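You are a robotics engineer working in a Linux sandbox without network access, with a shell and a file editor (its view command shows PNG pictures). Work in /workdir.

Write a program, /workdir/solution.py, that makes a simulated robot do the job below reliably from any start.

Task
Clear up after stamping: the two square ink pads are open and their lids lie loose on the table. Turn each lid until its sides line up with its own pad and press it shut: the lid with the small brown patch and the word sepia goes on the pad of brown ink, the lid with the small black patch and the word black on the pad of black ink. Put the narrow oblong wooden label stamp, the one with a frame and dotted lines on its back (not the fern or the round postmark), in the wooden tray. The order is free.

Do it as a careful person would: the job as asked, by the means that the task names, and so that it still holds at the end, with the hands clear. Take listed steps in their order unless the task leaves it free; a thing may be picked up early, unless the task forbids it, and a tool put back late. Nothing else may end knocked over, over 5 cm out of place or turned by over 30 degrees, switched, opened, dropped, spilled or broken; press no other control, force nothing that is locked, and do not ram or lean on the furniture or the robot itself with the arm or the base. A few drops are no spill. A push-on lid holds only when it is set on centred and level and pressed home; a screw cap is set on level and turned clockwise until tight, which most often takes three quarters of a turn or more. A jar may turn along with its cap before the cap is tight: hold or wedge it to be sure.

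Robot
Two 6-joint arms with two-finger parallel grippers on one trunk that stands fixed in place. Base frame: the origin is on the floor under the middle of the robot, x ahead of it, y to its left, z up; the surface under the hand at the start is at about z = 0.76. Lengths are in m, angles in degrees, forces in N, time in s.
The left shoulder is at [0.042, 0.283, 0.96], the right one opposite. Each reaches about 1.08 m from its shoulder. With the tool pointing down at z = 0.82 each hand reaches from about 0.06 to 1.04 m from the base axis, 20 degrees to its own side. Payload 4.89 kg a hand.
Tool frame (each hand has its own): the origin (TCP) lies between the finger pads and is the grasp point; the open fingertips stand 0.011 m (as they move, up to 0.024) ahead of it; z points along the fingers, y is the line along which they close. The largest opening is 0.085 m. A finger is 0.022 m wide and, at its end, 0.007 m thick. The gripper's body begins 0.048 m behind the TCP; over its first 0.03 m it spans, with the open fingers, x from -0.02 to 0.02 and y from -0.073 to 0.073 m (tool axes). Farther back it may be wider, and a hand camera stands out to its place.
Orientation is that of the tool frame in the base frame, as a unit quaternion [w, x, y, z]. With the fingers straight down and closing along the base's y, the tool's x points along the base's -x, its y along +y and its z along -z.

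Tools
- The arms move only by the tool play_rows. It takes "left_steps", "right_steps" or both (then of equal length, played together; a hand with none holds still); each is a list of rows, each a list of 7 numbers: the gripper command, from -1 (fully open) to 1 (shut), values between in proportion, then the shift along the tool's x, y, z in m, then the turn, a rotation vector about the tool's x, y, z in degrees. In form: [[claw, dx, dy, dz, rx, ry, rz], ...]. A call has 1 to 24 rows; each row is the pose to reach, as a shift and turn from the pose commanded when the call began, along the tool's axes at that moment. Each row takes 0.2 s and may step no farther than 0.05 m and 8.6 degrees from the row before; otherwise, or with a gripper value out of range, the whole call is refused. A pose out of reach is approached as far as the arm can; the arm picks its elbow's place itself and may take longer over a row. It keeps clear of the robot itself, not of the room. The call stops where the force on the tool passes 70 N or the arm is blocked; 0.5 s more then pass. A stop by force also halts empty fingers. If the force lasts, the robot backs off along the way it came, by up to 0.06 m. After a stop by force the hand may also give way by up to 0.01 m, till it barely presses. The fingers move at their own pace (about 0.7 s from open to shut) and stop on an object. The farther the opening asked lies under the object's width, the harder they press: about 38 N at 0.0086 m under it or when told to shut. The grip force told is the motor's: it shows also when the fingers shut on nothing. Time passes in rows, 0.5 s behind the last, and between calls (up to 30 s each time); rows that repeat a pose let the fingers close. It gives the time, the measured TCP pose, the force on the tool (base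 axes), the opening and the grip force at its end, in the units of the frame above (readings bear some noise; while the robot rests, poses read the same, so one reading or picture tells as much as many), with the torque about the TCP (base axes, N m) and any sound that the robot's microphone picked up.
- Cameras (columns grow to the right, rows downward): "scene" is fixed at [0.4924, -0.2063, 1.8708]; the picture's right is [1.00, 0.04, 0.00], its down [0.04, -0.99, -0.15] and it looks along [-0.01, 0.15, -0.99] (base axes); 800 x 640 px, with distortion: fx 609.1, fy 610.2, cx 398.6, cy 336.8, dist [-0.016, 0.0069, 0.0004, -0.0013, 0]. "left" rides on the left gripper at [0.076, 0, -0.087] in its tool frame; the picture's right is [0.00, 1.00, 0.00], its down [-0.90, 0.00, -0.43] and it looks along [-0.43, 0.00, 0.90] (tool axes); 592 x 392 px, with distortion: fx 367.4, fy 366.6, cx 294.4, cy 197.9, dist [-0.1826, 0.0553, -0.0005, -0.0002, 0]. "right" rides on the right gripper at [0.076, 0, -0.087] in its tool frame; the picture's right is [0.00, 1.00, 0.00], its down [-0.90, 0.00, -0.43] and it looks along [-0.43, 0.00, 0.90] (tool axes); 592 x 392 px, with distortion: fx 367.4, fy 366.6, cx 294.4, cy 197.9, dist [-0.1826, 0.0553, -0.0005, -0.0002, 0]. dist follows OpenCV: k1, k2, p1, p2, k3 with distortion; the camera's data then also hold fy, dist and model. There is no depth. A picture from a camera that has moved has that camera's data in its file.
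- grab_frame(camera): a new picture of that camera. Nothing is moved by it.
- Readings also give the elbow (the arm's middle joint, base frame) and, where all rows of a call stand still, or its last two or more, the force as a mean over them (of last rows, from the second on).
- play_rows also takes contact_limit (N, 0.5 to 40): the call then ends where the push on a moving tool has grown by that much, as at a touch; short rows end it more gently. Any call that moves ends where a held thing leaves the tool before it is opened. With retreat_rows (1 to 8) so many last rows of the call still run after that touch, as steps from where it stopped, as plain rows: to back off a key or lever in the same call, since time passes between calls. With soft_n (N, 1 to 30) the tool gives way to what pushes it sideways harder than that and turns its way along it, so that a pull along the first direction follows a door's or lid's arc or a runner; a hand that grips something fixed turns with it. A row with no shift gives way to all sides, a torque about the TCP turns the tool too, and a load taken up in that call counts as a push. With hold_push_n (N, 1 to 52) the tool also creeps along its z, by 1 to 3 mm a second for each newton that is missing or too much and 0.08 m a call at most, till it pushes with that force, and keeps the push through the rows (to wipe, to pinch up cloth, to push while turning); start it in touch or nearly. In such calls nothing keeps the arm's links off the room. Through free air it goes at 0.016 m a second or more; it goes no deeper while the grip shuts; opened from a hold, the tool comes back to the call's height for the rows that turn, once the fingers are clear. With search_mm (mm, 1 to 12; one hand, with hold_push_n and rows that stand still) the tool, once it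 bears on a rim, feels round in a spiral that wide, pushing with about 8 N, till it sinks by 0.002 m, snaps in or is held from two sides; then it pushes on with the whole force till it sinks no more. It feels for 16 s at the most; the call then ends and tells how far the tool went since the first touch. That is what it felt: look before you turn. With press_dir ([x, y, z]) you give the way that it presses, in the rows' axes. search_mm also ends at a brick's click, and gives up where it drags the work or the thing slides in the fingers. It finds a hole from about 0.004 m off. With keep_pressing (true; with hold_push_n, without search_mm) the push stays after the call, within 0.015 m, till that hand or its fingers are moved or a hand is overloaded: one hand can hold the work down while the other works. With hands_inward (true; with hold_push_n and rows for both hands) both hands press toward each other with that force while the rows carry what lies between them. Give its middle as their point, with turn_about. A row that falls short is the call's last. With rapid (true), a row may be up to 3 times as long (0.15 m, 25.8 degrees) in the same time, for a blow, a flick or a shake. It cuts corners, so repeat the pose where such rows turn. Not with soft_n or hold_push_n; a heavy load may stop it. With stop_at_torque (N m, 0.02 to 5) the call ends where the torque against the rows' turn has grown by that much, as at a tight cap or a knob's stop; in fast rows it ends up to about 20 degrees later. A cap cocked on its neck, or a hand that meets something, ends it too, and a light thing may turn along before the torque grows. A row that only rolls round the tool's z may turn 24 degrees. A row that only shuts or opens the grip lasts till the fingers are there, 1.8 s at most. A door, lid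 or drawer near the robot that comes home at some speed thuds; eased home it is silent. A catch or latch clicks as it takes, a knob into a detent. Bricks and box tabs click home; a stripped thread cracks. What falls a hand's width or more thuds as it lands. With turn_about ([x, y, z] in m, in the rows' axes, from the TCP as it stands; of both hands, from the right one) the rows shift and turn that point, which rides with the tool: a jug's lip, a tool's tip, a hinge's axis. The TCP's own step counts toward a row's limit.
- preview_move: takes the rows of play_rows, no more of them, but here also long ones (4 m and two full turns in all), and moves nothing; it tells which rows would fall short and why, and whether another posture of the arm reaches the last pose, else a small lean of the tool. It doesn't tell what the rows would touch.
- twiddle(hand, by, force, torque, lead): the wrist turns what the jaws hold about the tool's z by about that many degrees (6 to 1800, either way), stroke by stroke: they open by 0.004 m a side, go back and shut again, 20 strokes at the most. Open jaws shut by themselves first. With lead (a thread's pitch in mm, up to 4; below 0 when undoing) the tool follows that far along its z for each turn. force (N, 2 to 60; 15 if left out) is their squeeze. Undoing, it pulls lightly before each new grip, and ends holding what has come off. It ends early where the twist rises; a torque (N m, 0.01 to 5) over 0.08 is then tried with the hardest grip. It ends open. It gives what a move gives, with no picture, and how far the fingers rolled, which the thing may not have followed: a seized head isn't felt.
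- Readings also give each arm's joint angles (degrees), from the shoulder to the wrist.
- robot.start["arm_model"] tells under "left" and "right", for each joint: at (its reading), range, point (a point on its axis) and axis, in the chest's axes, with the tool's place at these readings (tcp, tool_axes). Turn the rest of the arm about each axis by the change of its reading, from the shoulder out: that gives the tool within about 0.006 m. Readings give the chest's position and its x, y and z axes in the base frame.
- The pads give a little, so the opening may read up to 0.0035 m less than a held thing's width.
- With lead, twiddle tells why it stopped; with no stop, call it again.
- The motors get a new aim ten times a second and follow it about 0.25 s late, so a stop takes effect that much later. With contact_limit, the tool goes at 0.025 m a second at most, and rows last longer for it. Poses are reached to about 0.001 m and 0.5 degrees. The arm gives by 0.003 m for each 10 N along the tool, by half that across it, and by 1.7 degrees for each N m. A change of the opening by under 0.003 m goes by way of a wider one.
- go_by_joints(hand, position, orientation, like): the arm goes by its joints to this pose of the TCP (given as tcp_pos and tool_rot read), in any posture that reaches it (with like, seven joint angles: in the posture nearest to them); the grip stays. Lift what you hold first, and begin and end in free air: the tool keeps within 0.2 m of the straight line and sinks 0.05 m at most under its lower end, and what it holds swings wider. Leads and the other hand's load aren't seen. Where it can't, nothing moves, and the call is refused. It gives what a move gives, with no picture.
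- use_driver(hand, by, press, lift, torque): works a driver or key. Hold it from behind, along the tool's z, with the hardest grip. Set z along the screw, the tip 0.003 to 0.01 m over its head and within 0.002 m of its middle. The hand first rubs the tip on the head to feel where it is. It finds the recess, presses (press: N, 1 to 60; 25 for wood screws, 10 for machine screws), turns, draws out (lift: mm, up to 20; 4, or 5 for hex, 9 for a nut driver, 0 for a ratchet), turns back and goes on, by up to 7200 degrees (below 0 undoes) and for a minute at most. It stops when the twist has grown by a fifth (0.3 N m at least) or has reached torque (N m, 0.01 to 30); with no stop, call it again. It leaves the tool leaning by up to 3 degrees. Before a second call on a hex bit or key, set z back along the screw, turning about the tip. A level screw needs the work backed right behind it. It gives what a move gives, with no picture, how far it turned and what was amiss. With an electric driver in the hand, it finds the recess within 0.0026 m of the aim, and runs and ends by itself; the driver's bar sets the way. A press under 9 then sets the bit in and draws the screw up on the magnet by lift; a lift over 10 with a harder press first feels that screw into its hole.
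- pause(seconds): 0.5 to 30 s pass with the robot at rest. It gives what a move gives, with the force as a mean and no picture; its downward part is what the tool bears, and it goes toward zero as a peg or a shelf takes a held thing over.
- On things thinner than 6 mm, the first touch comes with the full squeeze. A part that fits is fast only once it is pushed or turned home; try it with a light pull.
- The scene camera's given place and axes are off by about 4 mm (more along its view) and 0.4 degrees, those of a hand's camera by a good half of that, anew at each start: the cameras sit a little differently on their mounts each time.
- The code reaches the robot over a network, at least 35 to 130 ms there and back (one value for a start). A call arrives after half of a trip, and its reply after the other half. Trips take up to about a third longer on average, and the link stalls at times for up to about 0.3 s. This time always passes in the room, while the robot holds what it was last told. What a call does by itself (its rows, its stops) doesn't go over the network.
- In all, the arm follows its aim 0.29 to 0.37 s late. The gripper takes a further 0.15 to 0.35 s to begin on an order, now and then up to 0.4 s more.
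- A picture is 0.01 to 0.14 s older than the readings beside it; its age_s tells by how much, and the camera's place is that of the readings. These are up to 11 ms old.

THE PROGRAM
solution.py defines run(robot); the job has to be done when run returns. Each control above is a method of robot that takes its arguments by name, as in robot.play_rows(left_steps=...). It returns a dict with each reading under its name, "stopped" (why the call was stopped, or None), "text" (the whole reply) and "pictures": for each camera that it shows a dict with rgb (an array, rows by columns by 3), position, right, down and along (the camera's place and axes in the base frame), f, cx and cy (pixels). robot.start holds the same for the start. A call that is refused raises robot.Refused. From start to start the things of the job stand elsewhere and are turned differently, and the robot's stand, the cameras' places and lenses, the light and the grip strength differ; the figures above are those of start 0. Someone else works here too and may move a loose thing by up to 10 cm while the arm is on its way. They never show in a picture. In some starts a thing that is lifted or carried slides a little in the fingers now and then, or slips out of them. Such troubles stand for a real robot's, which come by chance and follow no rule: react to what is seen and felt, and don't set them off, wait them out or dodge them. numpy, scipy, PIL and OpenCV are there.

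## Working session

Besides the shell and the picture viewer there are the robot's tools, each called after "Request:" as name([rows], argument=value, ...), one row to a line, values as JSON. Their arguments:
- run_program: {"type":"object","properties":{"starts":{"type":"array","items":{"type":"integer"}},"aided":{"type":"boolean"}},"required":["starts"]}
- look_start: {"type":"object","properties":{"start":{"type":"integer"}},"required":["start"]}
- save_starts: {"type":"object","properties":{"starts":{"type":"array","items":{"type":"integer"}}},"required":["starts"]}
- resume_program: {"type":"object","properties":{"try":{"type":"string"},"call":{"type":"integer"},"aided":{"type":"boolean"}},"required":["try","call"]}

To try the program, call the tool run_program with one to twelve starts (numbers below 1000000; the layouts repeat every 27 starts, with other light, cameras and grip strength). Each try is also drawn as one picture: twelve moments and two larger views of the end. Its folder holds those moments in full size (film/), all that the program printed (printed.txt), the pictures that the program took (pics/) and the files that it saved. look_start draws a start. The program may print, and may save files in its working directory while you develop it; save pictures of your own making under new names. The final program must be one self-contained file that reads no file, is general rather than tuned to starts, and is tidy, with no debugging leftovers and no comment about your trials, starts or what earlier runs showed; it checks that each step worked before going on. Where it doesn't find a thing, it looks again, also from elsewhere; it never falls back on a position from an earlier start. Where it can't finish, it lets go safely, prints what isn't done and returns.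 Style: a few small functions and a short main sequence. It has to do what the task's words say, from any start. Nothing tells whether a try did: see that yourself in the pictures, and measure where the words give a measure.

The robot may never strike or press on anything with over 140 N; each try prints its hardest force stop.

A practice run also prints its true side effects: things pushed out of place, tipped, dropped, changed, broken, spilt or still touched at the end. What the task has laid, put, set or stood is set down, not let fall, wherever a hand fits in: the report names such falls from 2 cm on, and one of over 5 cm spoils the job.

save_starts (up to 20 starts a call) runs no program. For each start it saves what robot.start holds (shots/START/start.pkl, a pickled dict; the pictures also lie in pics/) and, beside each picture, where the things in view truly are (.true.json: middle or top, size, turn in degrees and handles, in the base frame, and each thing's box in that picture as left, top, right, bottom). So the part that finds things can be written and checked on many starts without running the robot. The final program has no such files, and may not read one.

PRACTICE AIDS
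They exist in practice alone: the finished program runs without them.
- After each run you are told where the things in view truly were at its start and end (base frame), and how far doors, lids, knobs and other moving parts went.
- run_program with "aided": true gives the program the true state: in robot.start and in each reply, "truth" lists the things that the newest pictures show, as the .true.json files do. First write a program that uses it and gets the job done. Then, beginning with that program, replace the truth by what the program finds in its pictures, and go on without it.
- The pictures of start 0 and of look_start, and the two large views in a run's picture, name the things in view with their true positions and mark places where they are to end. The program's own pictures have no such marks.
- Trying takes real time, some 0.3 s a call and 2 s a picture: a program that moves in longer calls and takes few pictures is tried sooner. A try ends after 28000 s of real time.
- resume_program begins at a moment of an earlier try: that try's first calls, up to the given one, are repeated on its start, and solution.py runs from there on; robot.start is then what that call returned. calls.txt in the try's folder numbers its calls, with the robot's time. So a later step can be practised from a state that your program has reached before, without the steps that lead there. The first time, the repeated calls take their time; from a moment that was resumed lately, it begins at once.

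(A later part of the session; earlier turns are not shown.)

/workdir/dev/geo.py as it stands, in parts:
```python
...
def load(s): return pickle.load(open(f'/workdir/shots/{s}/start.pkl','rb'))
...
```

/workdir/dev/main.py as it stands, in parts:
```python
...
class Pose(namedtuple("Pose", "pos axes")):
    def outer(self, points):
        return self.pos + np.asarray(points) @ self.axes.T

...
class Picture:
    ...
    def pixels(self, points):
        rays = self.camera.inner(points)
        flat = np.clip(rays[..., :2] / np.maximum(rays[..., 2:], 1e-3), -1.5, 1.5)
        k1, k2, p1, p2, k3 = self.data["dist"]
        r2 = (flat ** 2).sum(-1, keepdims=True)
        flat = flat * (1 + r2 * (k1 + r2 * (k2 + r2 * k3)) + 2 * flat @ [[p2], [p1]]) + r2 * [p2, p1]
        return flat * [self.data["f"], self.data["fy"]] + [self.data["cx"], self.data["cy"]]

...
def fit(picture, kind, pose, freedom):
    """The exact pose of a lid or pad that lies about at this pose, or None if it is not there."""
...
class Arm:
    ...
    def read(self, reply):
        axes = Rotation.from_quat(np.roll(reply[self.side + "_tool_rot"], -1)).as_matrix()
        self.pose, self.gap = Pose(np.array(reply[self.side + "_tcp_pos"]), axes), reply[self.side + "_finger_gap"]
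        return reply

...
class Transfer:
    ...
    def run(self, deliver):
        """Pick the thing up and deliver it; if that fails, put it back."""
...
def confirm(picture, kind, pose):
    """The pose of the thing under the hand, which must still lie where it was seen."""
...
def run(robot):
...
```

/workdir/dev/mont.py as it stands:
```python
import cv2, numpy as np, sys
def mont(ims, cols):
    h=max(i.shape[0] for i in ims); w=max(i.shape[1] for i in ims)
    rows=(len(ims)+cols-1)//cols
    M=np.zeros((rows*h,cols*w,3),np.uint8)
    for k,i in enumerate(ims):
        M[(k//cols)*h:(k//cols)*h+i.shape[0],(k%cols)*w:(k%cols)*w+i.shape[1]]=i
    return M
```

```bash
cd /workdir && cat dev/dbg.py dev/build.sh dev/rp.py dev/det.py; nproc
```

```text
import pickle, time, zlib, traceback
LOG=[]; ROBOT=None; VERBOSE=False
def fmt(a):
    if isinstance(a,Pose):
        e=Rotation.from_matrix(a.axes).as_euler('ZYX',degrees=True); return '(%.4f %.4f %.4f | %.1f %.1f %.1f)'%(*a.pos,*e)
    if isinstance(a,np.ndarray): return np.array2string(a,precision=4,suppress_small=True,max_line_width=200)
    if isinstance(a,(float,np.floating)): return '%.3f'%a
    if isinstance(a,tuple): return '('+' '.join(map(fmt,a))+')'
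    return str(a)
def log(*a):
    line=f'[{len(ROBOT.calls) if ROBOT else 0}] '+' '.join(map(fmt,a)); LOG.append(line)
    if ROBOT is None or VERBOSE or a[0] in ('TROUBLE','CRASH'): print(line[:260])
class Recorder:
    def __init__(s,robot): s.robot=robot; s.start=robot.start; s.calls=[]; s.Refused=robot.Refused
    def __getattr__(s,name):
        def call(**k):
            r=getattr(s.robot,name)(**k); s.calls.append((name,k,dict(r)))
            if name!='grab_frame' and (r.get('stopped') or r.get('heard')): log('reply',str(r.get('stopped'))[:70],r.get('heard'))
            return r
        return call
_run=run
def run(robot):
    global ROBOT
    ROBOT=Recorder(robot); t0=time.time()
    try: _run(ROBOT)
    except Exception: log('CRASH'); print(traceback.format_exc()[-900:])
    log('end',time.time()-t0,time.process_time())
    if not VERBOSE:
        open('log.txt','w').write('\n'.join(LOG)+'\n'); pickle.dump((dict(robot.start),ROBOT.calls),open('rec.pkl','wb'))
cd /workdir/dev; cat main.py dbg.py > ../solution.py; python -c "import ast;ast.parse(open('../solution.py').read())"
"""offline helpers on a recorded run"""
import pickle, numpy as np, cv2, itertools, re
src=open('/workdir/dev/main.py').read()+open('/workdir/dev/dbg.py').read()
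import types
M=types.ModuleType('M'); exec(compile(src,'sol','exec'),M.__dict__)
from mont import mont
np.set_printoptions(precision=4, suppress=True, linewidth=170)
class Rec:
    def __init__(s,name):
        s.start,s.calls=pickle.load(open(f'/workdir/runs/{name}/rec.pkl','rb')); s.log=open(f'/workdir/runs/{name}/log.txt').read()
        m=re.search(r'\[(\d+)\] calibrated \[([^\]]*)\]',s.log); s.cal_at=int(m[1]) if m else 1e9; s.cal=np.array(m[2].split(),float)[:6] if m else np.zeros(6)
    def arm(s,n,side):
        a=M.Arm(s,side)
        for name,k,r in s.calls[:n]:
            if name!='grab_frame': a.read(r)
        if side=='left' and n>s.cal_at: a.mount_error=s.cal
        return a
    def pic(s,n):
        name,k,r=s.calls[n-1]; cam=k['camera']; d=r['pictures'][cam]
        if cam=='scene': return M.Picture(d)
        a=s.arm(n,cam); p=M.Picture(d,a.pose.outer(M.CAMERA)); p.camera=p.camera.nudged(a.mount_error); return p
    def frames(s,a=0,b=10**6): return [i+1 for i,c in enumerate(s.calls) if c[0]=='grab_frame' and a<=i+1<=b]
    def im(s,n):
        im=s.pic(n).data['rgb'][...,::-1].copy(); cv2.putText(im,str(n),(5,22),0,0.8,(0,255,0),2); return im
def show(tops,c=(0.65,0.05),half=(0.37,0.245),res=0.00125):
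    W,H=int(2*half[0]/res),int(2*half[1]/res); im=np.full((H,W,3),40,np.uint8)
    for p in tops[np.argsort(tops[:,2])]:
        col=cv2.applyColorMap(np.uint8([[np.sqrt(np.clip((p[2]-0.76)/0.17,0,1))*255]]),cv2.COLORMAP_TURBO)[0,0].tolist()
        u,v=int((p[0]-c[0]+half[0])/res),int((c[1]+half[1]-p[1])/res); cv2.rectangle(im,(u-1,v-1),(u+1,v+1),col,-1)
    return im
def rescan(R,fr):
    pics=[R.pic(n) for n in fr]
    for p in pics: p.rgb[235:, :190] = p.rgb[235:, -190:] = np.nan
    a=[R.arm(n,R.calls[n-1][1]['camera']) for n in fr]
    def stop(p,a):
        ray=a.pose.axes@M.turn([0,-19.5,0])[:,2]; return p.camera.pos+ray*(0.76-p.camera.pos[2])/ray[2]
    tops=np.concatenate([M.raised_points(*pics[k-1:k+2],stop(pics[k],a[k])) for k in range(1,len(pics)-1)])
    cells,counts=np.unique(np.round(tops/0.005),axis=0,return_counts=True)
    return cells[counts>5]*0.005
import numpy as np, cv2, time
from geo import load, truth, mont, pickle
from scipy.spatial.transform import Rotation as Rot
np.set_printoptions(precision=3, suppress=True, linewidth=170)
TABLE=0.76
def V(p):
    p=dict(p)
    if 'o' not in p: p['o']=np.asarray(p['position']); p['C']=np.array([p['right'],p['down'],p['along']]).T
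    return p
def project(p,P):
    d=(np.asarray(P,float)-p['o'])@p['C']
    z=np.maximum(d[...,2],1e-6); x=np.clip(d[...,0]/z,-2,2); y=np.clip(d[...,1]/z,-2,2)
    k1,k2,p1,p2,k3=p['dist']; r2=x*x+y*y; s=1+k1*r2+k2*r2*r2+k3*r2**3
    return np.stack([p['f']*(x*s+2*p1*x*y+p2*(r2+2*x*x))+p['cx'],p['fy']*(y*s+p1*(r2+2*y*y)+2*p2*x*y)+p['cy']],-1)
def grid(c,half,res,yaw=0):
    n=int(half/res); u=np.arange(-n,n+1)*res
    X,Y=np.meshgrid(u,u); a=np.radians(yaw)
    return np.dstack([c[0]+X*np.cos(a)-Y*np.sin(a),c[1]+X*np.sin(a)+Y*np.cos(a),np.full_like(X,c[2])])
def sample(p,P):
    uv=project(p,P).astype(np.float32)
    return cv2.remap(p['rgb'].astype(np.float32),uv[...,0],uv[...,1],cv2.INTER_LINEAR,borderMode=cv2.BORDER_REPLICATE)
def box(x,y,hx,hy,cx=0,cy=0): return (abs(x-cx)<hx)&(abs(y-cy)<hy)
def paint(kind,x,y):
    if kind=='lid':
        t=np.full(x.shape,0.55); t[box(x,y,37,37)]=0.1; t[box(x,y,31,31)]=0.85; t[box(x,y,7,24,13.5)]=0.55; t[box(x,y,6,25,-3)]=0.65
        return t,box(x,y,41,41)
    if kind=='pad':
        t=np.full(x.shape,0.65); t[box(x,y,37,37)]=0.1; t[box(x,y,29,29)]=0.3
        return t,box(x,y,44,44)
    if kind=='stamp':
        t=np.full(x.shape,0.55); t[box(x,y,28,17)]=0.9
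        for hx,hy,cut,w in ((25,14.3,34.3,0.7),(20.6,11.7,27.6,0.4)):
            t[abs(np.maximum(np.maximum(abs(x)-hx,abs(y)-hy),(abs(x)+abs(y)-cut)*0.707))<w]=0.25
        t[box(x,abs(y),14.5,0.3,0,3.2)]=0.4
        return t,box(x,y,32,21)
    if kind=='tray':
        t=np.full(x.shape,0.45); t[box(x,y,130,75)]=0.95; t[box(x,y,125,70)]=0.6; t[box(x,y,115,60)]=0.8
        return t,box(x,y,142,87)&~box(x,y,105,50)
KIND={'lid':(0.0125,0.06,360),'pad':(0.012,0.064,90),'stamp':(0.025,0.04,180),'tray':(0.03,0.17,180)}
def template(kind,res,yaw,blur):
    n=int(KIND[kind][1]/res); k=int(np.ceil(res/0.0004))|1
    u=(np.arange((2*n+1)*k)-((2*n+1)*k-1)/2)*res/k*1000
    X,Y=np.meshgrid(u,u); a=np.radians(yaw)
    t,m=paint(kind,X*np.cos(a)+Y*np.sin(a),-X*np.sin(a)+Y*np.cos(a))
    t=cv2.resize(t.astype(np.float32),(2*n+1,)*2,interpolation=cv2.INTER_AREA)
    return cv2.GaussianBlur(t,(0,0),blur/res), m[k//2::k,k//2::k].astype(np.float32)
import functools
template=functools.lru_cache(None)(template)
def search(p,kind,c,half,res,step=6,top=5):
    h,r,sym=KIND[kind]
    P=grid([c[0],c[1],TABLE+h],half+r,res)
    g=np.sqrt(sample(p,P)[...,:2].mean(2))
    blur=round(0.7*(p['o'][2]-TABLE)/p['f'],4)
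    yaws=np.arange(0,sym,step)
    S=[]
    for a in yaws:
        t,m=template(kind,res,a,blur)
        S.append(np.nan_to_num(cv2.matchTemplate(g,np.sqrt(t),cv2.TM_CCOEFF_NORMED,mask=m),posinf=0,neginf=0))
    S=np.array(S); B=S.max(0); B[B>1]=0; n=t.shape[0]//2; out=[]
    for _ in range(top):
        i,j=np.unravel_index(B.argmax(),B.shape)
        out.append((B[i,j],P[i+n,j+n],yaws[S[:,i,j].argmax()])); cv2.circle(B,(int(j),int(i)),int(r*0.9/res),0,-1)
    return out
def layout(s):
    allT=[t for q in (s%27,s%27+27) if q<40 for c in ('scene','left','right') for t in truth(q,c)]
    ref=[(t,c) for n,c in [('heat tool',(0.656,-0.38)),('catalogue page',(0.741,0.249)),('scoring stylus',(0.676,0.031))] for t in allT if t['name']==n]
    off=np.round((np.array(ref[0][0]['centre'][:2])-ref[0][1])/0.05)*0.05
    T=truth(s%27); g=lambda n:[(np.array((t.get('centre') or t['top'])[:2]),t['yaw']) for t in T if t['name']==n]
    return dict(lid=[(off+[0.56,0.1],-55),(off+[0.4,0.07],-125)],pad=g('ink pad'),stamp=g('label rubber stamp'),tray=g('paper tray'),bottle=off+[0.8,-0.043],off=off)
if __name__=='__main__':
    for s in range(40):
        p=V(load(s)['pictures']['scene']); L=layout(s); line=f'{s:2d} '
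        for kind,res,step in (('lid',0.003,10),('pad',0.003,10),('stamp',0.002,10),('tray',0.004,4)):
            t0=time.time(); H=search(p,kind,(0.6,0),0.55,res,step,top=6)
            tp=[max([h[0] for h in H if np.linalg.norm(h[1][:2]-c)<0.02]+[0]) for c,_ in L[kind]]
            fp=[h for h in H if all(np.linalg.norm(h[1][:2]-c)>0.02 for c,_ in L[kind])][0]
            line+=f'{kind} '+' '.join(f'{v:.2f}' for v in tp)+f' /{fp[0]:.2f}@{(fp[1][:2]-L["off"]).round(2)}'+('!' if min(tp)<fp[0] else ' ')+' | '
        print(line,flush=True)
2
```

```bash
cd /workdir && sed -n 338,395p dev/main.py; ls runs
```

```text
    return Pose(target + height * ray / ray[2] - axes @ CAMERA, axes)


def viewpoints(arm, targets, height):
    """Tool poses within reach, all turned alike, that look down on the targets most steeply."""
    roll = arm.posture(arm.pose)[2]

    def cost(option):
        return abs(option[1] + 22) + 0.1 * abs(arm.posture(aim(tool_axes(*option), targets[0], height))[2] - roll)

    for option in sorted(itertools.product(range(-180, 180, 15), range(-50, 21, 10)), key=cost):
        poses = [aim(tool_axes(*option), target, height) for target in targets]
        if all(map(arm.reaches, poses)):
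            return poses
    raise Trouble("the camera cannot be brought over the place")


def spot(arm, kind, ink, place):
    """Look down on a place and return the thing's pose if it lies near."""
    arm.move(*viewpoints(arm, [np.r_[place[:2], TABLE]], 0.4))
    picture = arm.look()
    for match, pose in matches(picture, kind, place, 0.15):
        log("match", kind.name, match, pose)
        if match < kind.least_match:
            return None
        if kind is LID:
            pose = fit(picture, kind, pose, SLIDE_AND_RISE) or fit(picture, kind, pose, FREE)
        if kind is PAD:
            pose = fit(picture, kind, pose, SLIDE)
        if pose and (not ink or ink_of(picture, kind, pose) == ink):
            return pose


def places(arm, kind, ink):
    """Where to look: where the thing was last, where the scene camera suggests, then all over the arm's zone."""
    if (kind.name, ink) in arm.last_seen:
        yield arm.last_seen[kind.name, ink].pos
    low, high = arm.zone
    scene = Picture(arm.robot.grab_frame(camera="scene")["pictures"]["scene"])
    guesses = (pose.pos for _, pose in matches(scene, kind, (low + high) / 2, distance(low, high) / 2))
    yield from itertools.islice((at for at in guesses if np.all((low < at[:2]) & (at[:2] < high))), 3)
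    yield from map(np.array, itertools.product(*(np.arange(a + 0.1, b, 0.2) for a, b in zip(low, high))))


def find(arm, kind, ink=None):
    for place in places(arm, kind, ink):
        pose = spot(arm, kind, ink, place)
        if pose and distance(pose.pos, place) > 0.06:
            pose = spot(arm, kind, ink, pose.pos)
        if pose:
            arm.last_seen[kind.name, ink] = pose
            return pose
    raise Trouble(f"the {kind.name} was not found")


def calibrate(arm, lid):
    """Find how the hand's camera sits on its mount by looking at one lid from several sides."""
    views = []
003_start0
004_start0
005_start0
006_start0
007_start0
008_start10
008_start2
008_start21
008_start6
009_start0
010_start0
010_start2
010_start21
010_start22
011_start0
011_start1
011_start22
011_start23
011_start24
011_start3
```

```bash
cd /workdir && sed -n 296,340p dev/main.py; cat runs/011_start23/log.txt | cut -c1-200 | head -120
```

```text
    def play(self, poses, **options):
        steps = [self.pose.inverse() * pose for pose in poses]
        rows = [[self.claw, *step.pos.tolist(), *Rotation.from_matrix(step.axes).as_rotvec(degrees=True).tolist()]
                for step in steps]
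        return self.read(self.robot.play_rows(**{self.side + "_steps": rows}, **options))

    def move(self, *goals, tolerance=0.006):
        for goal in goals:
            for _ in range(3):
                poses = self.path(self.pose, goal) + [goal]
                for first in range(0, len(poses), 24):
                    stopped = self.play(poses[first:first + 24])["stopped"]
                    require(not stopped, f"the arm was stopped: {stopped}")
                miss = np.linalg.norm(self.pose.pos - goal.pos)
                if miss < tolerance:
                    break
                log("miss", miss, goal, self.pose, self.posture(goal))
            require(miss < 0.01, "the arm could not get there")

    def feel(self, goal, force):
        """Move a short way gently, and stop at a touch."""
        way = [Pose(pos, goal.axes) for pos in np.linspace(self.pose.pos, goal.pos, 13)[1:]]
        return self.play(way + [goal], contact_limit=force)

    def grip(self, opening):
        self.claw = 1 - 2 * opening / OPEN
        self.play([self.pose] * 2)

    def holds_something(self):
        return self.claw == 1 and self.gap > 0.01

    def look(self):
        picture = Picture(self.robot.grab_frame(camera=self.side)["pictures"][self.side], self.pose.outer(CAMERA))
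        picture.camera = picture.camera.nudged(self.mount_error)
        return picture


# Looking

def aim(axes, target, height, pitch=22):
    """The tool pose that has the camera so high over the target and sees it so many degrees off the tool's axis."""
    ray = axes @ turn([0, -pitch, 0])[:, 2]
    return Pose(target + height * ray / ray[2] - axes @ CAMERA, axes)


[5] match tray 0.546 (0.3609 -0.3477 0.7900 | 108.0 0.0 0.0)
[8] match label stamp 0.706 (0.3562 -0.0019 0.7850 | 0.0 0.0 0.0)
[26] plan 42 (-5 0 0.016 0.022)
[30] confirm 0.122 (0.3613 -0.0070 0.7850 | 171.0 0.0 0.0)
[34] TROUBLE the label stamp has been moved
[36] match tray 0.561 (0.3646 -0.3477 0.7900 | 108.0 0.0 0.0)
[38] match label stamp 0.689 (0.4198 -0.0430 0.7850 | 3.0 0.0 0.0)
[40] match label stamp 0.648 (0.4198 -0.0440 0.7850 | 3.0 0.0 0.0)
[58] plan 42 (-5 0 0.009 0.032)
[62] confirm 0.348 (0.4181 -0.0465 0.7850 | 3.0 0.0 0.0)
[66] TROUBLE the label stamp has been moved
[68] match tray 0.596 (0.3646 -0.3477 0.7900 | 108.0 0.0 0.0)
[70] match label stamp 0.654 (0.4198 -0.0450 0.7850 | 3.0 0.0 0.0)
[88] plan 42 (-5 0 0.066 0.031)
[92] confirm 0.464 (0.4155 -0.0450 0.7850 | 3.0 0.0 0.0)
[96] TROUBLE the label stamp has been moved
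[98] match tray 0.548 (0.3609 -0.3477 0.7900 | 108.0 0.0 0.0)
[100] match label stamp 0.697 (0.4167 -0.0460 0.7850 | 3.0 0.0 0.0)
[118] plan 42 (-5 0 0.070 0.028)
[122] confirm 0.455 (0.4150 -0.0452 0.7850 | 3.0 0.0 0.0)
[126] TROUBLE the label stamp has been moved
[128] match tray 0.595 (0.3609 -0.3477 0.7900 | 108.0 0.0 0.0)
[130] match label stamp 0.732 (0.4167 -0.0460 0.7850 | 3.0 0.0 0.0)
[148] plan 42 (-5 0 0.070 0.028)
[152] confirm 0.490 (0.4159 -0.0460 0.7850 | 3.0 0.0 0.0)
[156] TROUBLE the label stamp has been moved
[161] match lid 0.876 (0.3990 0.1247 0.7715 | -126.0 0.0 0.0)
[161] fit lid (0.3986 0.1241 0.7740 | -124.9 0.0 0.0) 96 1.000 0.055
[161] ink lid [149.1699 143.0938 137.9707] [21.4697 19.3955 19.1841] [82.0781 64.9609 60.0234]
[161] match lid 0.432 (0.5415 0.1413 0.7715 | -144.0 0.0 0.0)
[163] match lid 0.811 (0.5583 0.1548 0.7715 | -54.0 0.0 0.0)
[163] fit lid (0.5573 0.1533 0.7765 | -54.9 0.0 0.0) 96 1.000 0.063
[163] ink lid [183.0273 177.1562 172.8047] [26.3579 25.3457 27.1064] [69.1719 65.9922 67.8828]
[165] fit lid (0.5622 0.1528 0.7782 | -54.9 0.0 0.0) 96 1.000 0.061
[167] fit lid (0.5629 0.1550 0.7782 | -54.9 0.0 0.0) 96 1.000 0.060
[169] fit lid (0.5616 0.1542 0.7726 | -54.8 0.0 0.0) 96 1.000 0.044
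[171] fit lid (0.5563 0.1502 0.7736 | -54.8 0.0 0.0) 96 1.000 0.043
[173] fit lid (0.5555 0.1506 0.7760 | -54.9 0.0 0.0) 96 1.000 0.045
[175] fit lid (0.5552 0.1519 0.7729 | -54.8 0.0 0.0) 96 0.979 0.091
[177] fit lid (0.5543 0.1513 0.7764 | -55.0 0.0 0.0) 96 0.948 0.159
[179] fit lid (0.5592 0.1465 0.7782 | -55.0 0.0 0.0) 96 1.000 0.046
[179] calibrated [ 2.0937  5.2582  1.3924  0.2155 -0.5685  0.0932  3.8759  0.621  -1.0128 -0.2426  0.427  -0.105  -0.0103] (0.5600 0.1505 0.7755 | -55.0 0.4 -0.2) 0.685
[179] TROUBLE the views of the lid disagree
[181] match lid 0.839 (0.5573 0.1478 0.7715 | -54.0 0.0 0.0)
[181] fit lid (0.5575 0.1466 0.7761 | -54.9 0.0 0.0) 96 1.000 0.064
[181] ink lid [189.6484 183.375  178.9297] [27.5273 26.1265 27.8726] [64.5059 62.8359 63.7393]
[184] fit lid (0.5527 0.1467 0.7769 | -54.8 0.0 0.0) 96 0.760 0.288
[186] fit lid (0.5515 0.1465 0.7786 | -54.5 0.0 0.0) 96 0.833 0.201
[188] fit lid (0.5534 0.1488 0.7727 | -54.9 0.0 0.0) 96 0.698 0.133
[188] TROUBLE the lid was lost from sight
[190] match lid 0.840 (0.5649 0.1540 0.7715 | -54.0 0.0 0.0)
[190] fit lid (0.5641 0.1532 0.7761 | -54.9 0.0 0.0) 96 1.000 0.072
[190] ink lid [187.8164 181.7158 177.6816] [30.1475 28.9023 30.6211] [73.9297 70.5547 73.1543]
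[192] fit lid (0.5620 0.1530 0.7781 | -54.9 0.0 0.0) 96 1.000 0.048
[194] fit lid (0.5629 0.1552 0.7780 | -54.9 0.0 0.0) 96 1.000 0.060
[196] fit lid (0.5616 0.1541 0.7724 | -54.8 0.0 0.0) 96 1.000 0.047
[198] fit lid (0.5568 0.1506 0.7739 | -54.8 0.0 0.0) 96 1.000 0.039
[200] fit lid (0.5627 0.1559 0.7761 | -54.9 0.0 0.0) 96 0.708 0.227
[202] fit lid (0.5676 0.1513 0.7728 | -55.2 0.0 0.0) 96 0.729 0.169
[204] fit lid (0.5700 0.1523 0.7794 | -54.9 0.0 0.0) 96 0.833 0.203
[206] fit lid (0.5594 0.1470 0.7781 | -54.9 0.0 0.0) 96 1.000 0.028
[206] calibrated [-0.2617  4.0499  6.6818  0.2806  0.3549 -1.457   0.2904 -0.077  -1.5733 -1.1811  0.4308  1.3723 -0.3788] (0.5642 0.1529 0.7745 | -53.6 0.4 -1.2) 1.015
[206] TROUBLE the views of the lid disagree
[208] match lid 0.864 (0.5567 0.1476 0.7715 | -54.0 0.0 0.0)
[208] fit lid (0.5571 0.1462 0.7762 | -54.9 0.0 0.0) 96 1.000 0.066
[208] ink lid [186.9688 180.7266 176.6328] [27.7612 26.9961 28.5259] [64.0537 62.8975 63.585 ]
[211] fit lid (0.5525 0.1470 0.7767 | -55.2 0.0 0.0) 96 0.781 0.315
[213] fit lid (0.5515 0.1469 0.7780 | -55.3 0.0 0.0) 96 0.844 0.219
[215] fit lid (0.5536 0.1487 0.7722 | -54.9 0.0 0.0) 96 0.771 0.118
[217] fit lid (0.5566 0.1503 0.7739 | -54.8 0.0 0.0) 96 1.000 0.038
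[219] fit lid (0.5555 0.1508 0.7760 | -54.8 0.0 0.0) 96 1.000 0.041
[221] fit lid (0.5597 0.1451 0.7733 | -54.8 0.0 0.0) 96 1.000 0.046
[223] fit lid (0.5589 0.1445 0.7781 | -55.0 0.0 0.0) 96 1.000 0.045
[225] fit lid (0.5590 0.1466 0.7780 | -55.0 0.0 0.0) 96 1.000 0.043
[225] calibrated [ 1.9454  1.6049  4.3823  0.0208  0.1372 -1.3108 -1.3313  0.0123 -2.5791 -0.3998  0.6289  1.3192 -0.1578] (0.5564 0.1473 0.7736 | -53.6 0.6 -0.4) 0.914
[225] TROUBLE the views of the lid disagree
[227] match lid 0.878 (0.5571 0.1462 0.7715 | -54.0 0.0 0.0)
[227] fit lid (0.5572 0.1464 0.7761 | -54.9 0.0 0.0) 96 1.000 0.066
[227] ink lid [189.6777 183.0479 178.7598] [27.3525 25.5508 27.3398] [62.3281 59.7812 61.4688]
[230] fit lid (0.5534 0.1468 0.7774 | -55.0 0.0 0.0) 96 0.750 0.129
[232] fit lid (0.5511 0.1466 0.7801 | -54.8 0.0 0.0) 96 0.875 0.201
[234] fit lid (0.5546 0.1487 0.7719 | -55.1 0.0 0.0) 96 0.802 0.219
[236] fit lid (0.5565 0.1505 0.7738 | -54.8 0.0 0.0) 96 1.000 0.040
[238] fit lid (0.5555 0.1508 0.7762 | -54.9 0.0 0.0) 96 1.000 0.042
[240] fit lid (0.5596 0.1450 0.7731 | -54.8 0.0 0.0) 96 1.000 0.041
[242] fit lid (0.5588 0.1443 0.7783 | -54.9 0.0 0.0) 96 1.000 0.046
[244] fit lid (0.5589 0.1467 0.7779 | -55.0 0.0 0.0) 96 1.000 0.047
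[244] calibrated [ 1.2545  1.0078  5.1498 -0.072   0.176  -1.0824 -1.1024  0.1244 -2.754   0.0694  0.4135  1.1494 -0.1578] (0.5566 0.1473 0.7734 | -53.7 0.4 0.1) 0.860
[244] TROUBLE the views of the lid disagree
[247] match lid 0.855 (0.3972 0.1173 0.7715 | -126.0 0.0 0.0)
[247] fit lid (0.3973 0.1163 0.7742 | -124.9 0.0 0.0) 96 1.000 0.080
[247] ink lid [162.1572 155.8662 150.5195] [24.7461 22.3848 23.3906] [89.7656 71.9326 66.3076]
[250] fit lid (0.3996 0.1198 0.7742 | -124.9 0.0 0.0) 96 0.979 0.101
[252] fit lid (0.3969 0.1163 0.7737 | -124.8 0.0 0.0) 96 0.948 0.153
[254] fit lid (0.3960 0.1152 0.7702 | -124.8 0.0 0.0) 96 0.906 0.152
[256] fit lid (0.3965 0.1204 0.7719 | -124.8 0.0 0.0) 96 1.000 0.035
[258] fit lid (0.3954 0.1210 0.7743 | -124.9 0.0 0.0) 96 1.000 0.042
[260] fit lid (0.3997 0.1155 0.7711 | -124.8 0.0 0.0) 96 1.000 0.038
[262] fit lid (0.3990 0.1147 0.7761 | -124.9 0.0 0.0) 96 1.000 0.043
[264] fit lid (0.3991 0.1170 0.7761 | -125.0 0.0 0.0) 96 1.000 0.043
[264] calibrated [-0.6536  3.4421  2.9985  0.1998  0.0678 -0.2605 -2.1974  0.3868 -1.4336 -0.466  -0.6599  0.2957 -0.0991] (0.3989 0.1179 0.7728 | -124.6 -0.7 -0.5) 0.922
[264] TROUBLE the views of the lid disagree
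[266] match lid 0.826 (0.3973 0.1182 0.7715 | -126.0 0.0 0.0)
[266] fit lid (0.3966 0.1176 0.7742 | -124.9 0.0 0.0) 96 1.000 0.052
[266] ink lid [164.3516 158.0703 152.7002] [25.9629 24.1123 24.8721] [84.3203 64.6816 59.418 ]
[268] fit lid (0.3999 0.1192 0.7742 | -124.9 0.0 0.0) 96 0.969 0.113
[270] fit lid (0.3968 0.1159 0.7737 | -124.7 0.0 0.0) 96 0.948 0.150
[272] fit lid (0.3957 0.1156 0.7706 | -125.1 0.0 0.0) 96 0.927 0.091
[274] fit lid (0.3967 0.1206 0.7720 | -124.8 0.0 0.0) 96 1.000 0.041
[276] fit lid (0.3957 0.1207 0.7742 | -124.9 0.0 0.0) 96 1.000 0.041
[278] fit lid (0.3997 0.1152 0.7711 | -124.8 0.0 0.0) 96 1.000 0.041
[280] fit lid (0.3993 0.1146 0.7761 | -124.8 0.0 0.0) 96 1.000 0.036
[282] fit lid (0.3989 0.1167 0.7759 | -125.0 0.0 0.0) 96 1.000 0.041
[282] calibrated [-1.016   3.4479  3.0308  0.2191  0.1285 -0.3532 -1.3575  1.86   -1.6336 -0.5288 -0.6701  0.3524 -0.0674] (0.3989 0.1176 0.7725 | -124.5 -0.7 -0.5) 0.975
[282] TROUBLE the views of the lid disagree
[284] match lid 0.893 (0.3966 0.1176 0.7715 | -126.0 0.0 0.0)
[284] fit lid (0.3965 0.1177 0.7742 | -124.9 0.0 0.0) 96 1.000 0.059
[284] ink lid [169.7344 163.4082 157.6094] [25.9053 24.0581 24.7637] [87.2617 69.2422 63.6631]
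[286] fit lid (0.3992 0.1197 0.7740 | -124.9 0.0 0.0) 96 0.979 0.106
[288] fit lid (0.3973 0.1160 0.7715 | -124.6 0.0 0.0) 96 0.896 0.223
```

```bash
cd /workdir && cat runs/011_start3/log.txt | cut -c1-200 | head -70; cat runs/011_start24/log.txt | cut -c1-200 | head -40
```

```text
[5] match tray 0.542 (0.3536 -0.3586 0.7900 | 141.0 0.0 0.0)
[8] match label stamp 0.669 (0.3542 -0.0184 0.7850 | 138.0 0.0 0.0)
[26] plan 42 (-5 0 0.056 0.025)
[30] confirm 0.307 (0.3576 -0.0209 0.7850 | 138.0 0.0 0.0)
[34] TROUBLE the label stamp has been moved
[36] match tray 0.506 (0.3536 -0.3586 0.7900 | 141.0 0.0 0.0)
[38] match label stamp 0.735 (0.3542 -0.0184 0.7850 | 138.0 0.0 0.0)
[56] plan 42 (-5 0 0.058 0.026)
[60] confirm 0.312 (0.3576 -0.0209 0.7850 | 141.0 0.0 0.0)
[64] TROUBLE the label stamp has been moved
[66] match tray 0.512 (0.3536 -0.3586 0.7900 | 141.0 0.0 0.0)
[68] match label stamp 0.708 (0.3542 -0.0184 0.7850 | 138.0 0.0 0.0)
[86] plan 42 (-5 0 0.056 0.026)
[90] confirm 0.305 (0.3576 -0.0209 0.7850 | 141.0 0.0 0.0)
[94] TROUBLE the label stamp has been moved
[96] match tray 0.499 (0.3536 -0.3586 0.7900 | 141.0 0.0 0.0)
[98] match label stamp 0.724 (0.3542 -0.0184 0.7850 | 138.0 0.0 0.0)
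[116] plan 42 (-5 0 0.058 0.025)
[120] confirm 0.302 (0.3568 -0.0209 0.7850 | 138.0 0.0 0.0)
[124] TROUBLE the label stamp has been moved
[126] match tray 0.524 (0.3536 -0.3586 0.7900 | 141.0 0.0 0.0)
[128] match label stamp 0.685 (0.3542 -0.0184 0.7850 | 138.0 0.0 0.0)
[146] plan 42 (-5 0 0.141 0.025)
[150] confirm 0.314 (0.3576 -0.0209 0.7850 | 138.0 0.0 0.0)
[154] TROUBLE the label stamp has been moved
[159] match lid 0.817 (0.3980 0.1213 0.7715 | -126.0 0.0 0.0)
[159] fit lid (0.3980 0.1202 0.7759 | -125.1 0.0 0.0) 96 1.000 0.041
[159] ink lid [127.1875 122.0938 120.7422] [20.2129 17.3423 17.5234] [74.7578 62.9766 60.8086]
[159] match lid 0.400 (0.5404 0.1379 0.7715 | -144.0 0.0 0.0)
[161] match lid 0.833 (0.5574 0.1491 0.7715 | -54.0 0.0 0.0)
[161] fit lid (0.5579 0.1494 0.7776 | -55.2 0.0 0.0) 96 1.000 0.050
[161] ink lid [145.0547 140.25   140.9492] [22.1948 21.3105 22.6484] [61.8711 58.9844 63.541 ]
[163] fit lid (0.5586 0.1496 0.7781 | -55.2 0.0 0.0) 96 1.000 0.045
[165] fit lid (0.5588 0.1516 0.7813 | -55.2 0.0 0.0) 96 1.000 0.049
[167] fit lid (0.5589 0.1524 0.7754 | -55.1 0.0 0.0) 96 1.000 0.039
[169] fit lid (0.5582 0.1491 0.7755 | -55.1 0.0 0.0) 96 1.000 0.038
[171] fit lid (0.5579 0.1481 0.7773 | -55.1 0.0 0.0) 96 1.000 0.034
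[173] fit lid (0.5611 0.1468 0.7760 | -55.1 0.0 0.0) 96 1.000 0.044
[175] fit lid (0.5614 0.1480 0.7815 | -55.2 0.0 0.0) 96 1.000 0.042
[177] fit lid (0.5612 0.1501 0.7778 | -55.1 0.0 0.0) 96 1.000 0.035
[177] calibrated [ 0.8645  0.9196  1.8547 -0.0569  0.046  -0.0133  0.7557  2.0241 -3.864   0.1263  0.2532  0.0373  0.1836] (0.5600 0.1499 0.7737 | -55.1 0.3 0.1) 0.114
[179] match lid 0.819 (0.5598 0.1494 0.7715 | -54.0 0.0 0.0)
[179] fit lid (0.5600 0.1496 0.7765 | -55.1 0.0 0.0) 96 1.000 0.047
[179] ink lid [159.5625 154.5693 155.8281] [25.0205 24.3555 26.874 ] [65.1562 63.5312 66.9023]
[182] match pad 0.924 (0.9192 0.1668 0.7745 | 0.0 0.0 0.0)
[182] fit pad (0.9191 0.1674 0.7745 | -1.6 0.0 0.0) 96 1.000 0.159
[182] ink pad [45.8086 45.1992 48.5771] [12.0215 11.5967 13.0303] [45.8086 45.1992 48.5771]
[184] match pad 0.928 (0.9191 0.1674 0.7745 | 87.0 0.0 0.0)
[184] fit pad (0.9190 0.1680 0.7745 | 88.4 0.0 0.0) 96 1.000 0.070
[184] ink pad [50.5234 50.0684 54.0625] [14.625  13.9453 15.7344] [50.5234 50.0684 54.0625]
[202] plan 26 (10 0 0.053 0.014)
[207] fit lid (0.5600 0.1495 0.7732 | -54.9 -0.0 0.4) 96 1.000 0.024
[210] gripped 0.074 [ 0.0009 -0.0011 -0.0006]
[210] carry 0.820
[216] fit lid (0.9579 0.1656 0.8150 | 0.9 -5.9 6.3) 96 0.760 0.284
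[216] hold change (0.0007 -0.0015 -0.0033 | 2.5 -5.7 6.2)
[216] fit pad (0.9189 0.1675 0.7745 | -1.6 0.0 0.0) 64 1.000 0.035
[218] fit lid (0.9161 0.1673 0.7993 | -4.8 6.7 -6.5) 96 1.000 0.027
[218] hold change (-0.0017 0.0011 -0.0008 | -3.3 6.4 -6.4)
[219] miss 0.002 (0.9170 0.1679 0.8039 | 178.4 11.0 -179.9) (0.9182 0.1687 0.8033 | 178.7 11.1 -179.9) (0.743 -8.083 6.407)
[221] reply None snap
[221] pressed snap [ 0.     -0.0004  0.001 ] [-2.0, 0.1, 11.2]
[223] miss 0.007 (0.9170 0.1677 0.8301 | 178.7 11.1 -179.9) (0.9179 0.1689 0.8233 | 178.7 11.1 -179.9) (0.745 -8.106 6.722)
[228] match lid 0.841 (0.9190 0.1680 0.7715 | 0.0 0.0 0.0)
[228] fit lid (0.9185 0.1672 0.7825 | -1.5 0.0 0.0) 96 1.000 0.042
[228] ink lid [139.3359 134.418  132.2695] [23.9292 22.9023 23.7515] [59.8906 57.8906 59.9766]
[228] result (-0.0008 0.0005 0.0080 | -90.0 0.0 0.0)
[231] match lid 0.847 (0.3998 0.1194 0.7715 | -126.0 0.0 0.0)
[231] fit lid (0.4002 0.1197 0.7741 | -125.1 0.0 0.0) 96 1.000 0.039
[231] ink lid [156.6875 151.2822 150.7812] [29.0039 26.4873 27.666 ] [91.7188 75.5469 72.1094]
[5] match tray 0.541 (0.3317 -0.1652 0.7900 | 117.0 0.0 0.0)
[8] match label stamp 0.701 (0.2419 0.1615 0.7850 | 0.0 0.0 0.0)
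[9] miss 0.031 (0.2382 0.2577 1.1120 | -135.0 -20.0 -180.0) (0.2470 0.2338 1.0936 | -135.0 -20.1 -180.0) (0.784 62.193 -16.212)
[10] miss 0.032 (0.2382 0.2577 1.1120 | -135.0 -20.0 -180.0) (0.2473 0.2335 1.0936 | -135.0 -20.2 180.0) (0.784 62.193 -16.212)
[11] miss 0.032 (0.2382 0.2577 1.1120 | -135.0 -20.0 -180.0) (0.2472 0.2335 1.0936 | -135.0 -20.2 180.0) (0.784 62.193 -16.212)
[11] TROUBLE the arm could not get there
[13] match tray 0.567 (0.3317 -0.1652 0.7900 | 117.0 0.0 0.0)
[15] match label stamp 0.722 (0.2429 0.1615 0.7850 | 0.0 0.0 0.0)
[16] miss 0.031 (0.2394 0.2580 1.1120 | -135.0 -20.0 -180.0) (0.2461 0.2350 1.0929 | -135.3 -19.8 -179.9) (0.785 62.126 -16.148)
[17] miss 0.031 (0.2394 0.2580 1.1120 | -135.0 -20.0 -180.0) (0.2462 0.2348 1.0930 | -135.3 -19.9 -180.0) (0.785 62.126 -16.148)
[18] miss 0.031 (0.2394 0.2580 1.1120 | -135.0 -20.0 -180.0) (0.2462 0.2348 1.0931 | -135.3 -19.9 -180.0) (0.785 62.126 -16.148)
[18] TROUBLE the arm could not get there
[20] match tray 0.553 (0.3317 -0.1652 0.7900 | 117.0 0.0 0.0)
[22] match label stamp 0.727 (0.2429 0.1615 0.7850 | 177.0 0.0 0.0)
[23] miss 0.030 (0.2394 0.2580 1.1120 | -135.0 -20.0 -180.0) (0.2472 0.2346 1.0944 | -135.0 -19.9 180.0) (0.785 62.126 -16.148)
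[24] miss 0.031 (0.2394 0.2580 1.1120 | -135.0 -20.0 -180.0) (0.2473 0.2343 1.0942 | -134.9 -20.0 179.9) (0.785 62.126 -16.148)
[25] miss 0.031 (0.2394 0.2580 1.1120 | -135.0 -20.0 -180.0) (0.2473 0.2343 1.0943 | -134.9 -20.0 179.9) (0.785 62.126 -16.148)
[25] TROUBLE the arm could not get there
[27] match tray 0.566 (0.3317 -0.1652 0.7900 | 117.0 0.0 0.0)
[29] match label stamp 0.712 (0.2429 0.1615 0.7850 | 177.0 0.0 0.0)
[30] miss 0.030 (0.2394 0.2580 1.1120 | -135.0 -20.0 -180.0) (0.2452 0.2350 1.0940 | -135.0 -19.9 179.9) (0.785 62.126 -16.148)
[31] miss 0.030 (0.2394 0.2580 1.1120 | -135.0 -20.0 -180.0) (0.2455 0.2346 1.0940 | -135.0 -20.0 179.9) (0.785 62.126 -16.148)
[32] miss 0.030 (0.2394 0.2580 1.1120 | -135.0 -20.0 -180.0) (0.2455 0.2346 1.0940 | -135.0 -20.0 179.9) (0.785 62.126 -16.148)
[32] TROUBLE the arm could not get there
[34] match tray 0.563 (0.3317 -0.1652 0.7900 | 117.0 0.0 0.0)
[36] match label stamp 0.734 (0.2429 0.1615 0.7850 | 177.0 0.0 0.0)
[37] miss 0.032 (0.2394 0.2580 1.1120 | -135.0 -20.0 -180.0) (0.2471 0.2340 1.0921 | -135.1 -20.0 179.8) (0.785 62.126 -16.148)
[38] miss 0.032 (0.2394 0.2580 1.1120 | -135.0 -20.0 -180.0) (0.2472 0.2340 1.0922 | -135.1 -20.0 179.7) (0.785 62.126 -16.148)
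[39] miss 0.032 (0.2394 0.2580 1.1120 | -135.0 -20.0 -180.0) (0.2472 0.2340 1.0921 | -135.1 -20.0 179.7) (0.785 62.126 -16.148)
[39] TROUBLE the arm could not get there
[44] match lid 0.872 (0.3465 0.1213 0.7715 | -126.0 0.0 0.0)
[44] fit lid (0.3468 0.1203 0.7713 | -125.1 0.0 0.0) 96 1.000 0.043
[44] ink lid [143.5801 143.8555 147.1777] [17.5771 17.2441 18.9297] [73.5547 59.8496 59.5996]
[44] match lid 0.496 (0.2392 0.1509 0.7715 | -90.0 0.0 0.0)
[46] match lid 0.826 (0.5075 0.1509 0.7715 | -54.0 0.0 0.0)
[46] fit lid (0.5071 0.1496 0.7735 | -55.3 0.0 0.0) 96 1.000 0.061
[46] ink lid [167.6914 168.373  174.4844] [21.292  21.729  25.9185] [57.0547 59.0078 65.9922]
[48] fit lid (0.5080 0.1517 0.7744 | -55.2 0.0 0.0) 96 1.000 0.046
[50] fit lid (0.5076 0.1532 0.7753 | -55.3 0.0 0.0) 96 1.000 0.048
[52] fit lid (0.5077 0.1508 0.7711 | -55.2 0.0 0.0) 96 1.000 0.043
```

```bash
cd /workdir/dev && cp main.py main_011.py && cat > harvest.py <<'EOF'
"""replay recorded runs with the code they ran, and keep the arguments of fit and confirm"""
import sys, types, pickle, numpy as np
src=open('/workdir/dev/'+sys.argv[1]).read()
out=[]
for name in sys.argv[2:]:
    M=types.ModuleType('M'); exec(compile(src,'sol','exec'),M.__dict__); M.log=lambda *a:None
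    start,calls=pickle.load(open(f'/workdir/runs/{name}/rec.pkl','rb'))
    class Fake:
        def __init__(s): s.start=start; s.n=0
        def __getattr__(s,nm):
            def call(**k):
                c=calls[s.n]; assert c[0]==nm,(s.n,nm,c[0]); s.n+=1; return c[2]
            return call
    F=Fake(); fit=M.fit; confirm=M.confirm
    T=lambda p: None if p is None else (p.pos,p.axes)
    def rfit(picture,kind,pose,freedom):
        r=fit(picture,kind,pose,freedom)
        out.append(dict(what='fit',run=name,n=F.n,data=picture.data,mask=np.isnan(picture.rgb[...,0]),cam=T(picture.camera),kind=kind.name,pose=T(pose),freedom=freedom,res=T(r),caller=sys._getframe(1).f_code.co_name)); return r
    def rconf(picture,kind,pose):
        out.append(dict(what='confirm',run=name,n=F.n,data=picture.data,cam=T(picture.camera),kind=kind.name,pose=T(pose))); return confirm(picture,kind,pose)
    M.fit=rfit; M.confirm=rconf
    try: M.run(F)
    except Exception as e: print(name,'stopped',repr(e))
    print(name,F.n,len(calls),len(out),flush=True)
pickle.dump(out,open('/workdir/dev/harvest.pkl','wb'))
EOF
time python harvest.py main_011.py 011_start0 011_start1 011_start22 011_start23 011_start24 011_start3
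```

```text
011_start0 194 194 27
011_start1 176 176 56
011_start22 176 176 82
Not done: putting the label stamp in the tray (the label stamp has been moved).
Not done: shutting the pad of black ink (the views of the lid disagree).
Not done: shutting the pad of brown ink (the views of the lid disagree).
011_start23 338 338 173
Not done: putting the label stamp in the tray (the arm could not get there).
011_start24 169 169 201
Not done: putting the label stamp in the tray (the label stamp has been moved).
011_start3 285 285 233
real	8m8.834s
user	7m17.751s
sys	0m27.629s
```

```bash
cd /workdir/dev && cat > hv.py <<'EOF'
import pickle, numpy as np, cv2
from rp import M, mont
H=pickle.load(open('/workdir/dev/harvest.pkl','rb'))
KIND={k.name:k for k in (M.LID,M.PAD,M.STAMP,M.TRAY)}
def pic(h):
    p=M.Picture(h['data']); p.camera=M.Pose(*h['cam'])
    if 'mask' in h: p.rgb[h['mask']]=np.nan
    return p
def draw(h,poses,zoom=1):
    p=pic(h); im=np.uint8(np.nan_to_num(p.rgb))[...,::-1].copy(); k=KIND[h['kind']]
    hx,hy=(k.face,k.face) if k.face else k.size[:2]/2
    for pose,col in zip(poses,[(0,0,255),(0,255,0),(255,128,0)]):
        if pose is None: continue
        t=np.linspace(-1,1,12); o=np.ones(12)
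        ring=np.concatenate([np.c_[t*hx,-o*hy],np.c_[o*hx,t*hy],np.c_[-t*hx,o*hy],np.c_[-o*hx,-t*hy]])
        cv2.polylines(im,[np.int32(p.pixels(M.Pose(*pose).outer(np.c_[ring,np.zeros(48)]))*16)],True,col,1,cv2.LINE_AA,4)
    cv2.putText(im,f"{h['run'][4:]} {h['n']}",(5,22),0,0.7,(0,255,0),2); return im
EOF
cat mont.py; python - <<'EOF'
from hv import *
sel=[h for h in H if h['what']=='fit' and h['run']=='011_start3' and h['n'] in (207,216,218) and h['kind']=='lid']
ims=[draw(h,[h['pose'],h['res']]) for h in sel]
c=[h for h in H if h['what']=='confirm' and h['kind']=='label stamp']
print([(h['run'],h['n']) for h in c])
seen=set()
for h in c:
    if (h['run'],h['n']) in [('011_start3',30),('011_start23',62),('011_start1',30)]: ims.append(draw(h,[h['pose']]))
cv2.imwrite('m0.png',np.vstack([np.hstack(ims[:3]),np.hstack((ims[3:]+[ims[0]*0]*3)[:3])]))
EOF
```

```text
import cv2, numpy as np, sys
def mont(ims, cols):
    h=max(i.shape[0] for i in ims); w=max(i.shape[1] for i in ims)
    rows=(len(ims)+cols-1)//cols
    M=np.zeros((rows*h,cols*w,3),np.uint8)
    for k,i in enumerate(ims):
        M[(k//cols)*h:(k//cols)*h+i.shape[0],(k%cols)*w:(k%cols)*w+i.shape[1]]=i
    return M
[('011_start0', 26), ('011_start0', 52), ('011_start1', 28), ('011_start22', 33), ('011_start23', 30), ('011_start23', 62), ('011_start23', 92), ('011_start23', 122), ('011_start23', 152), ('011_start3', 30), ('011_start3', 60), ('011_start3', 90), ('011_start3', 120), ('011_start3', 150)]
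```

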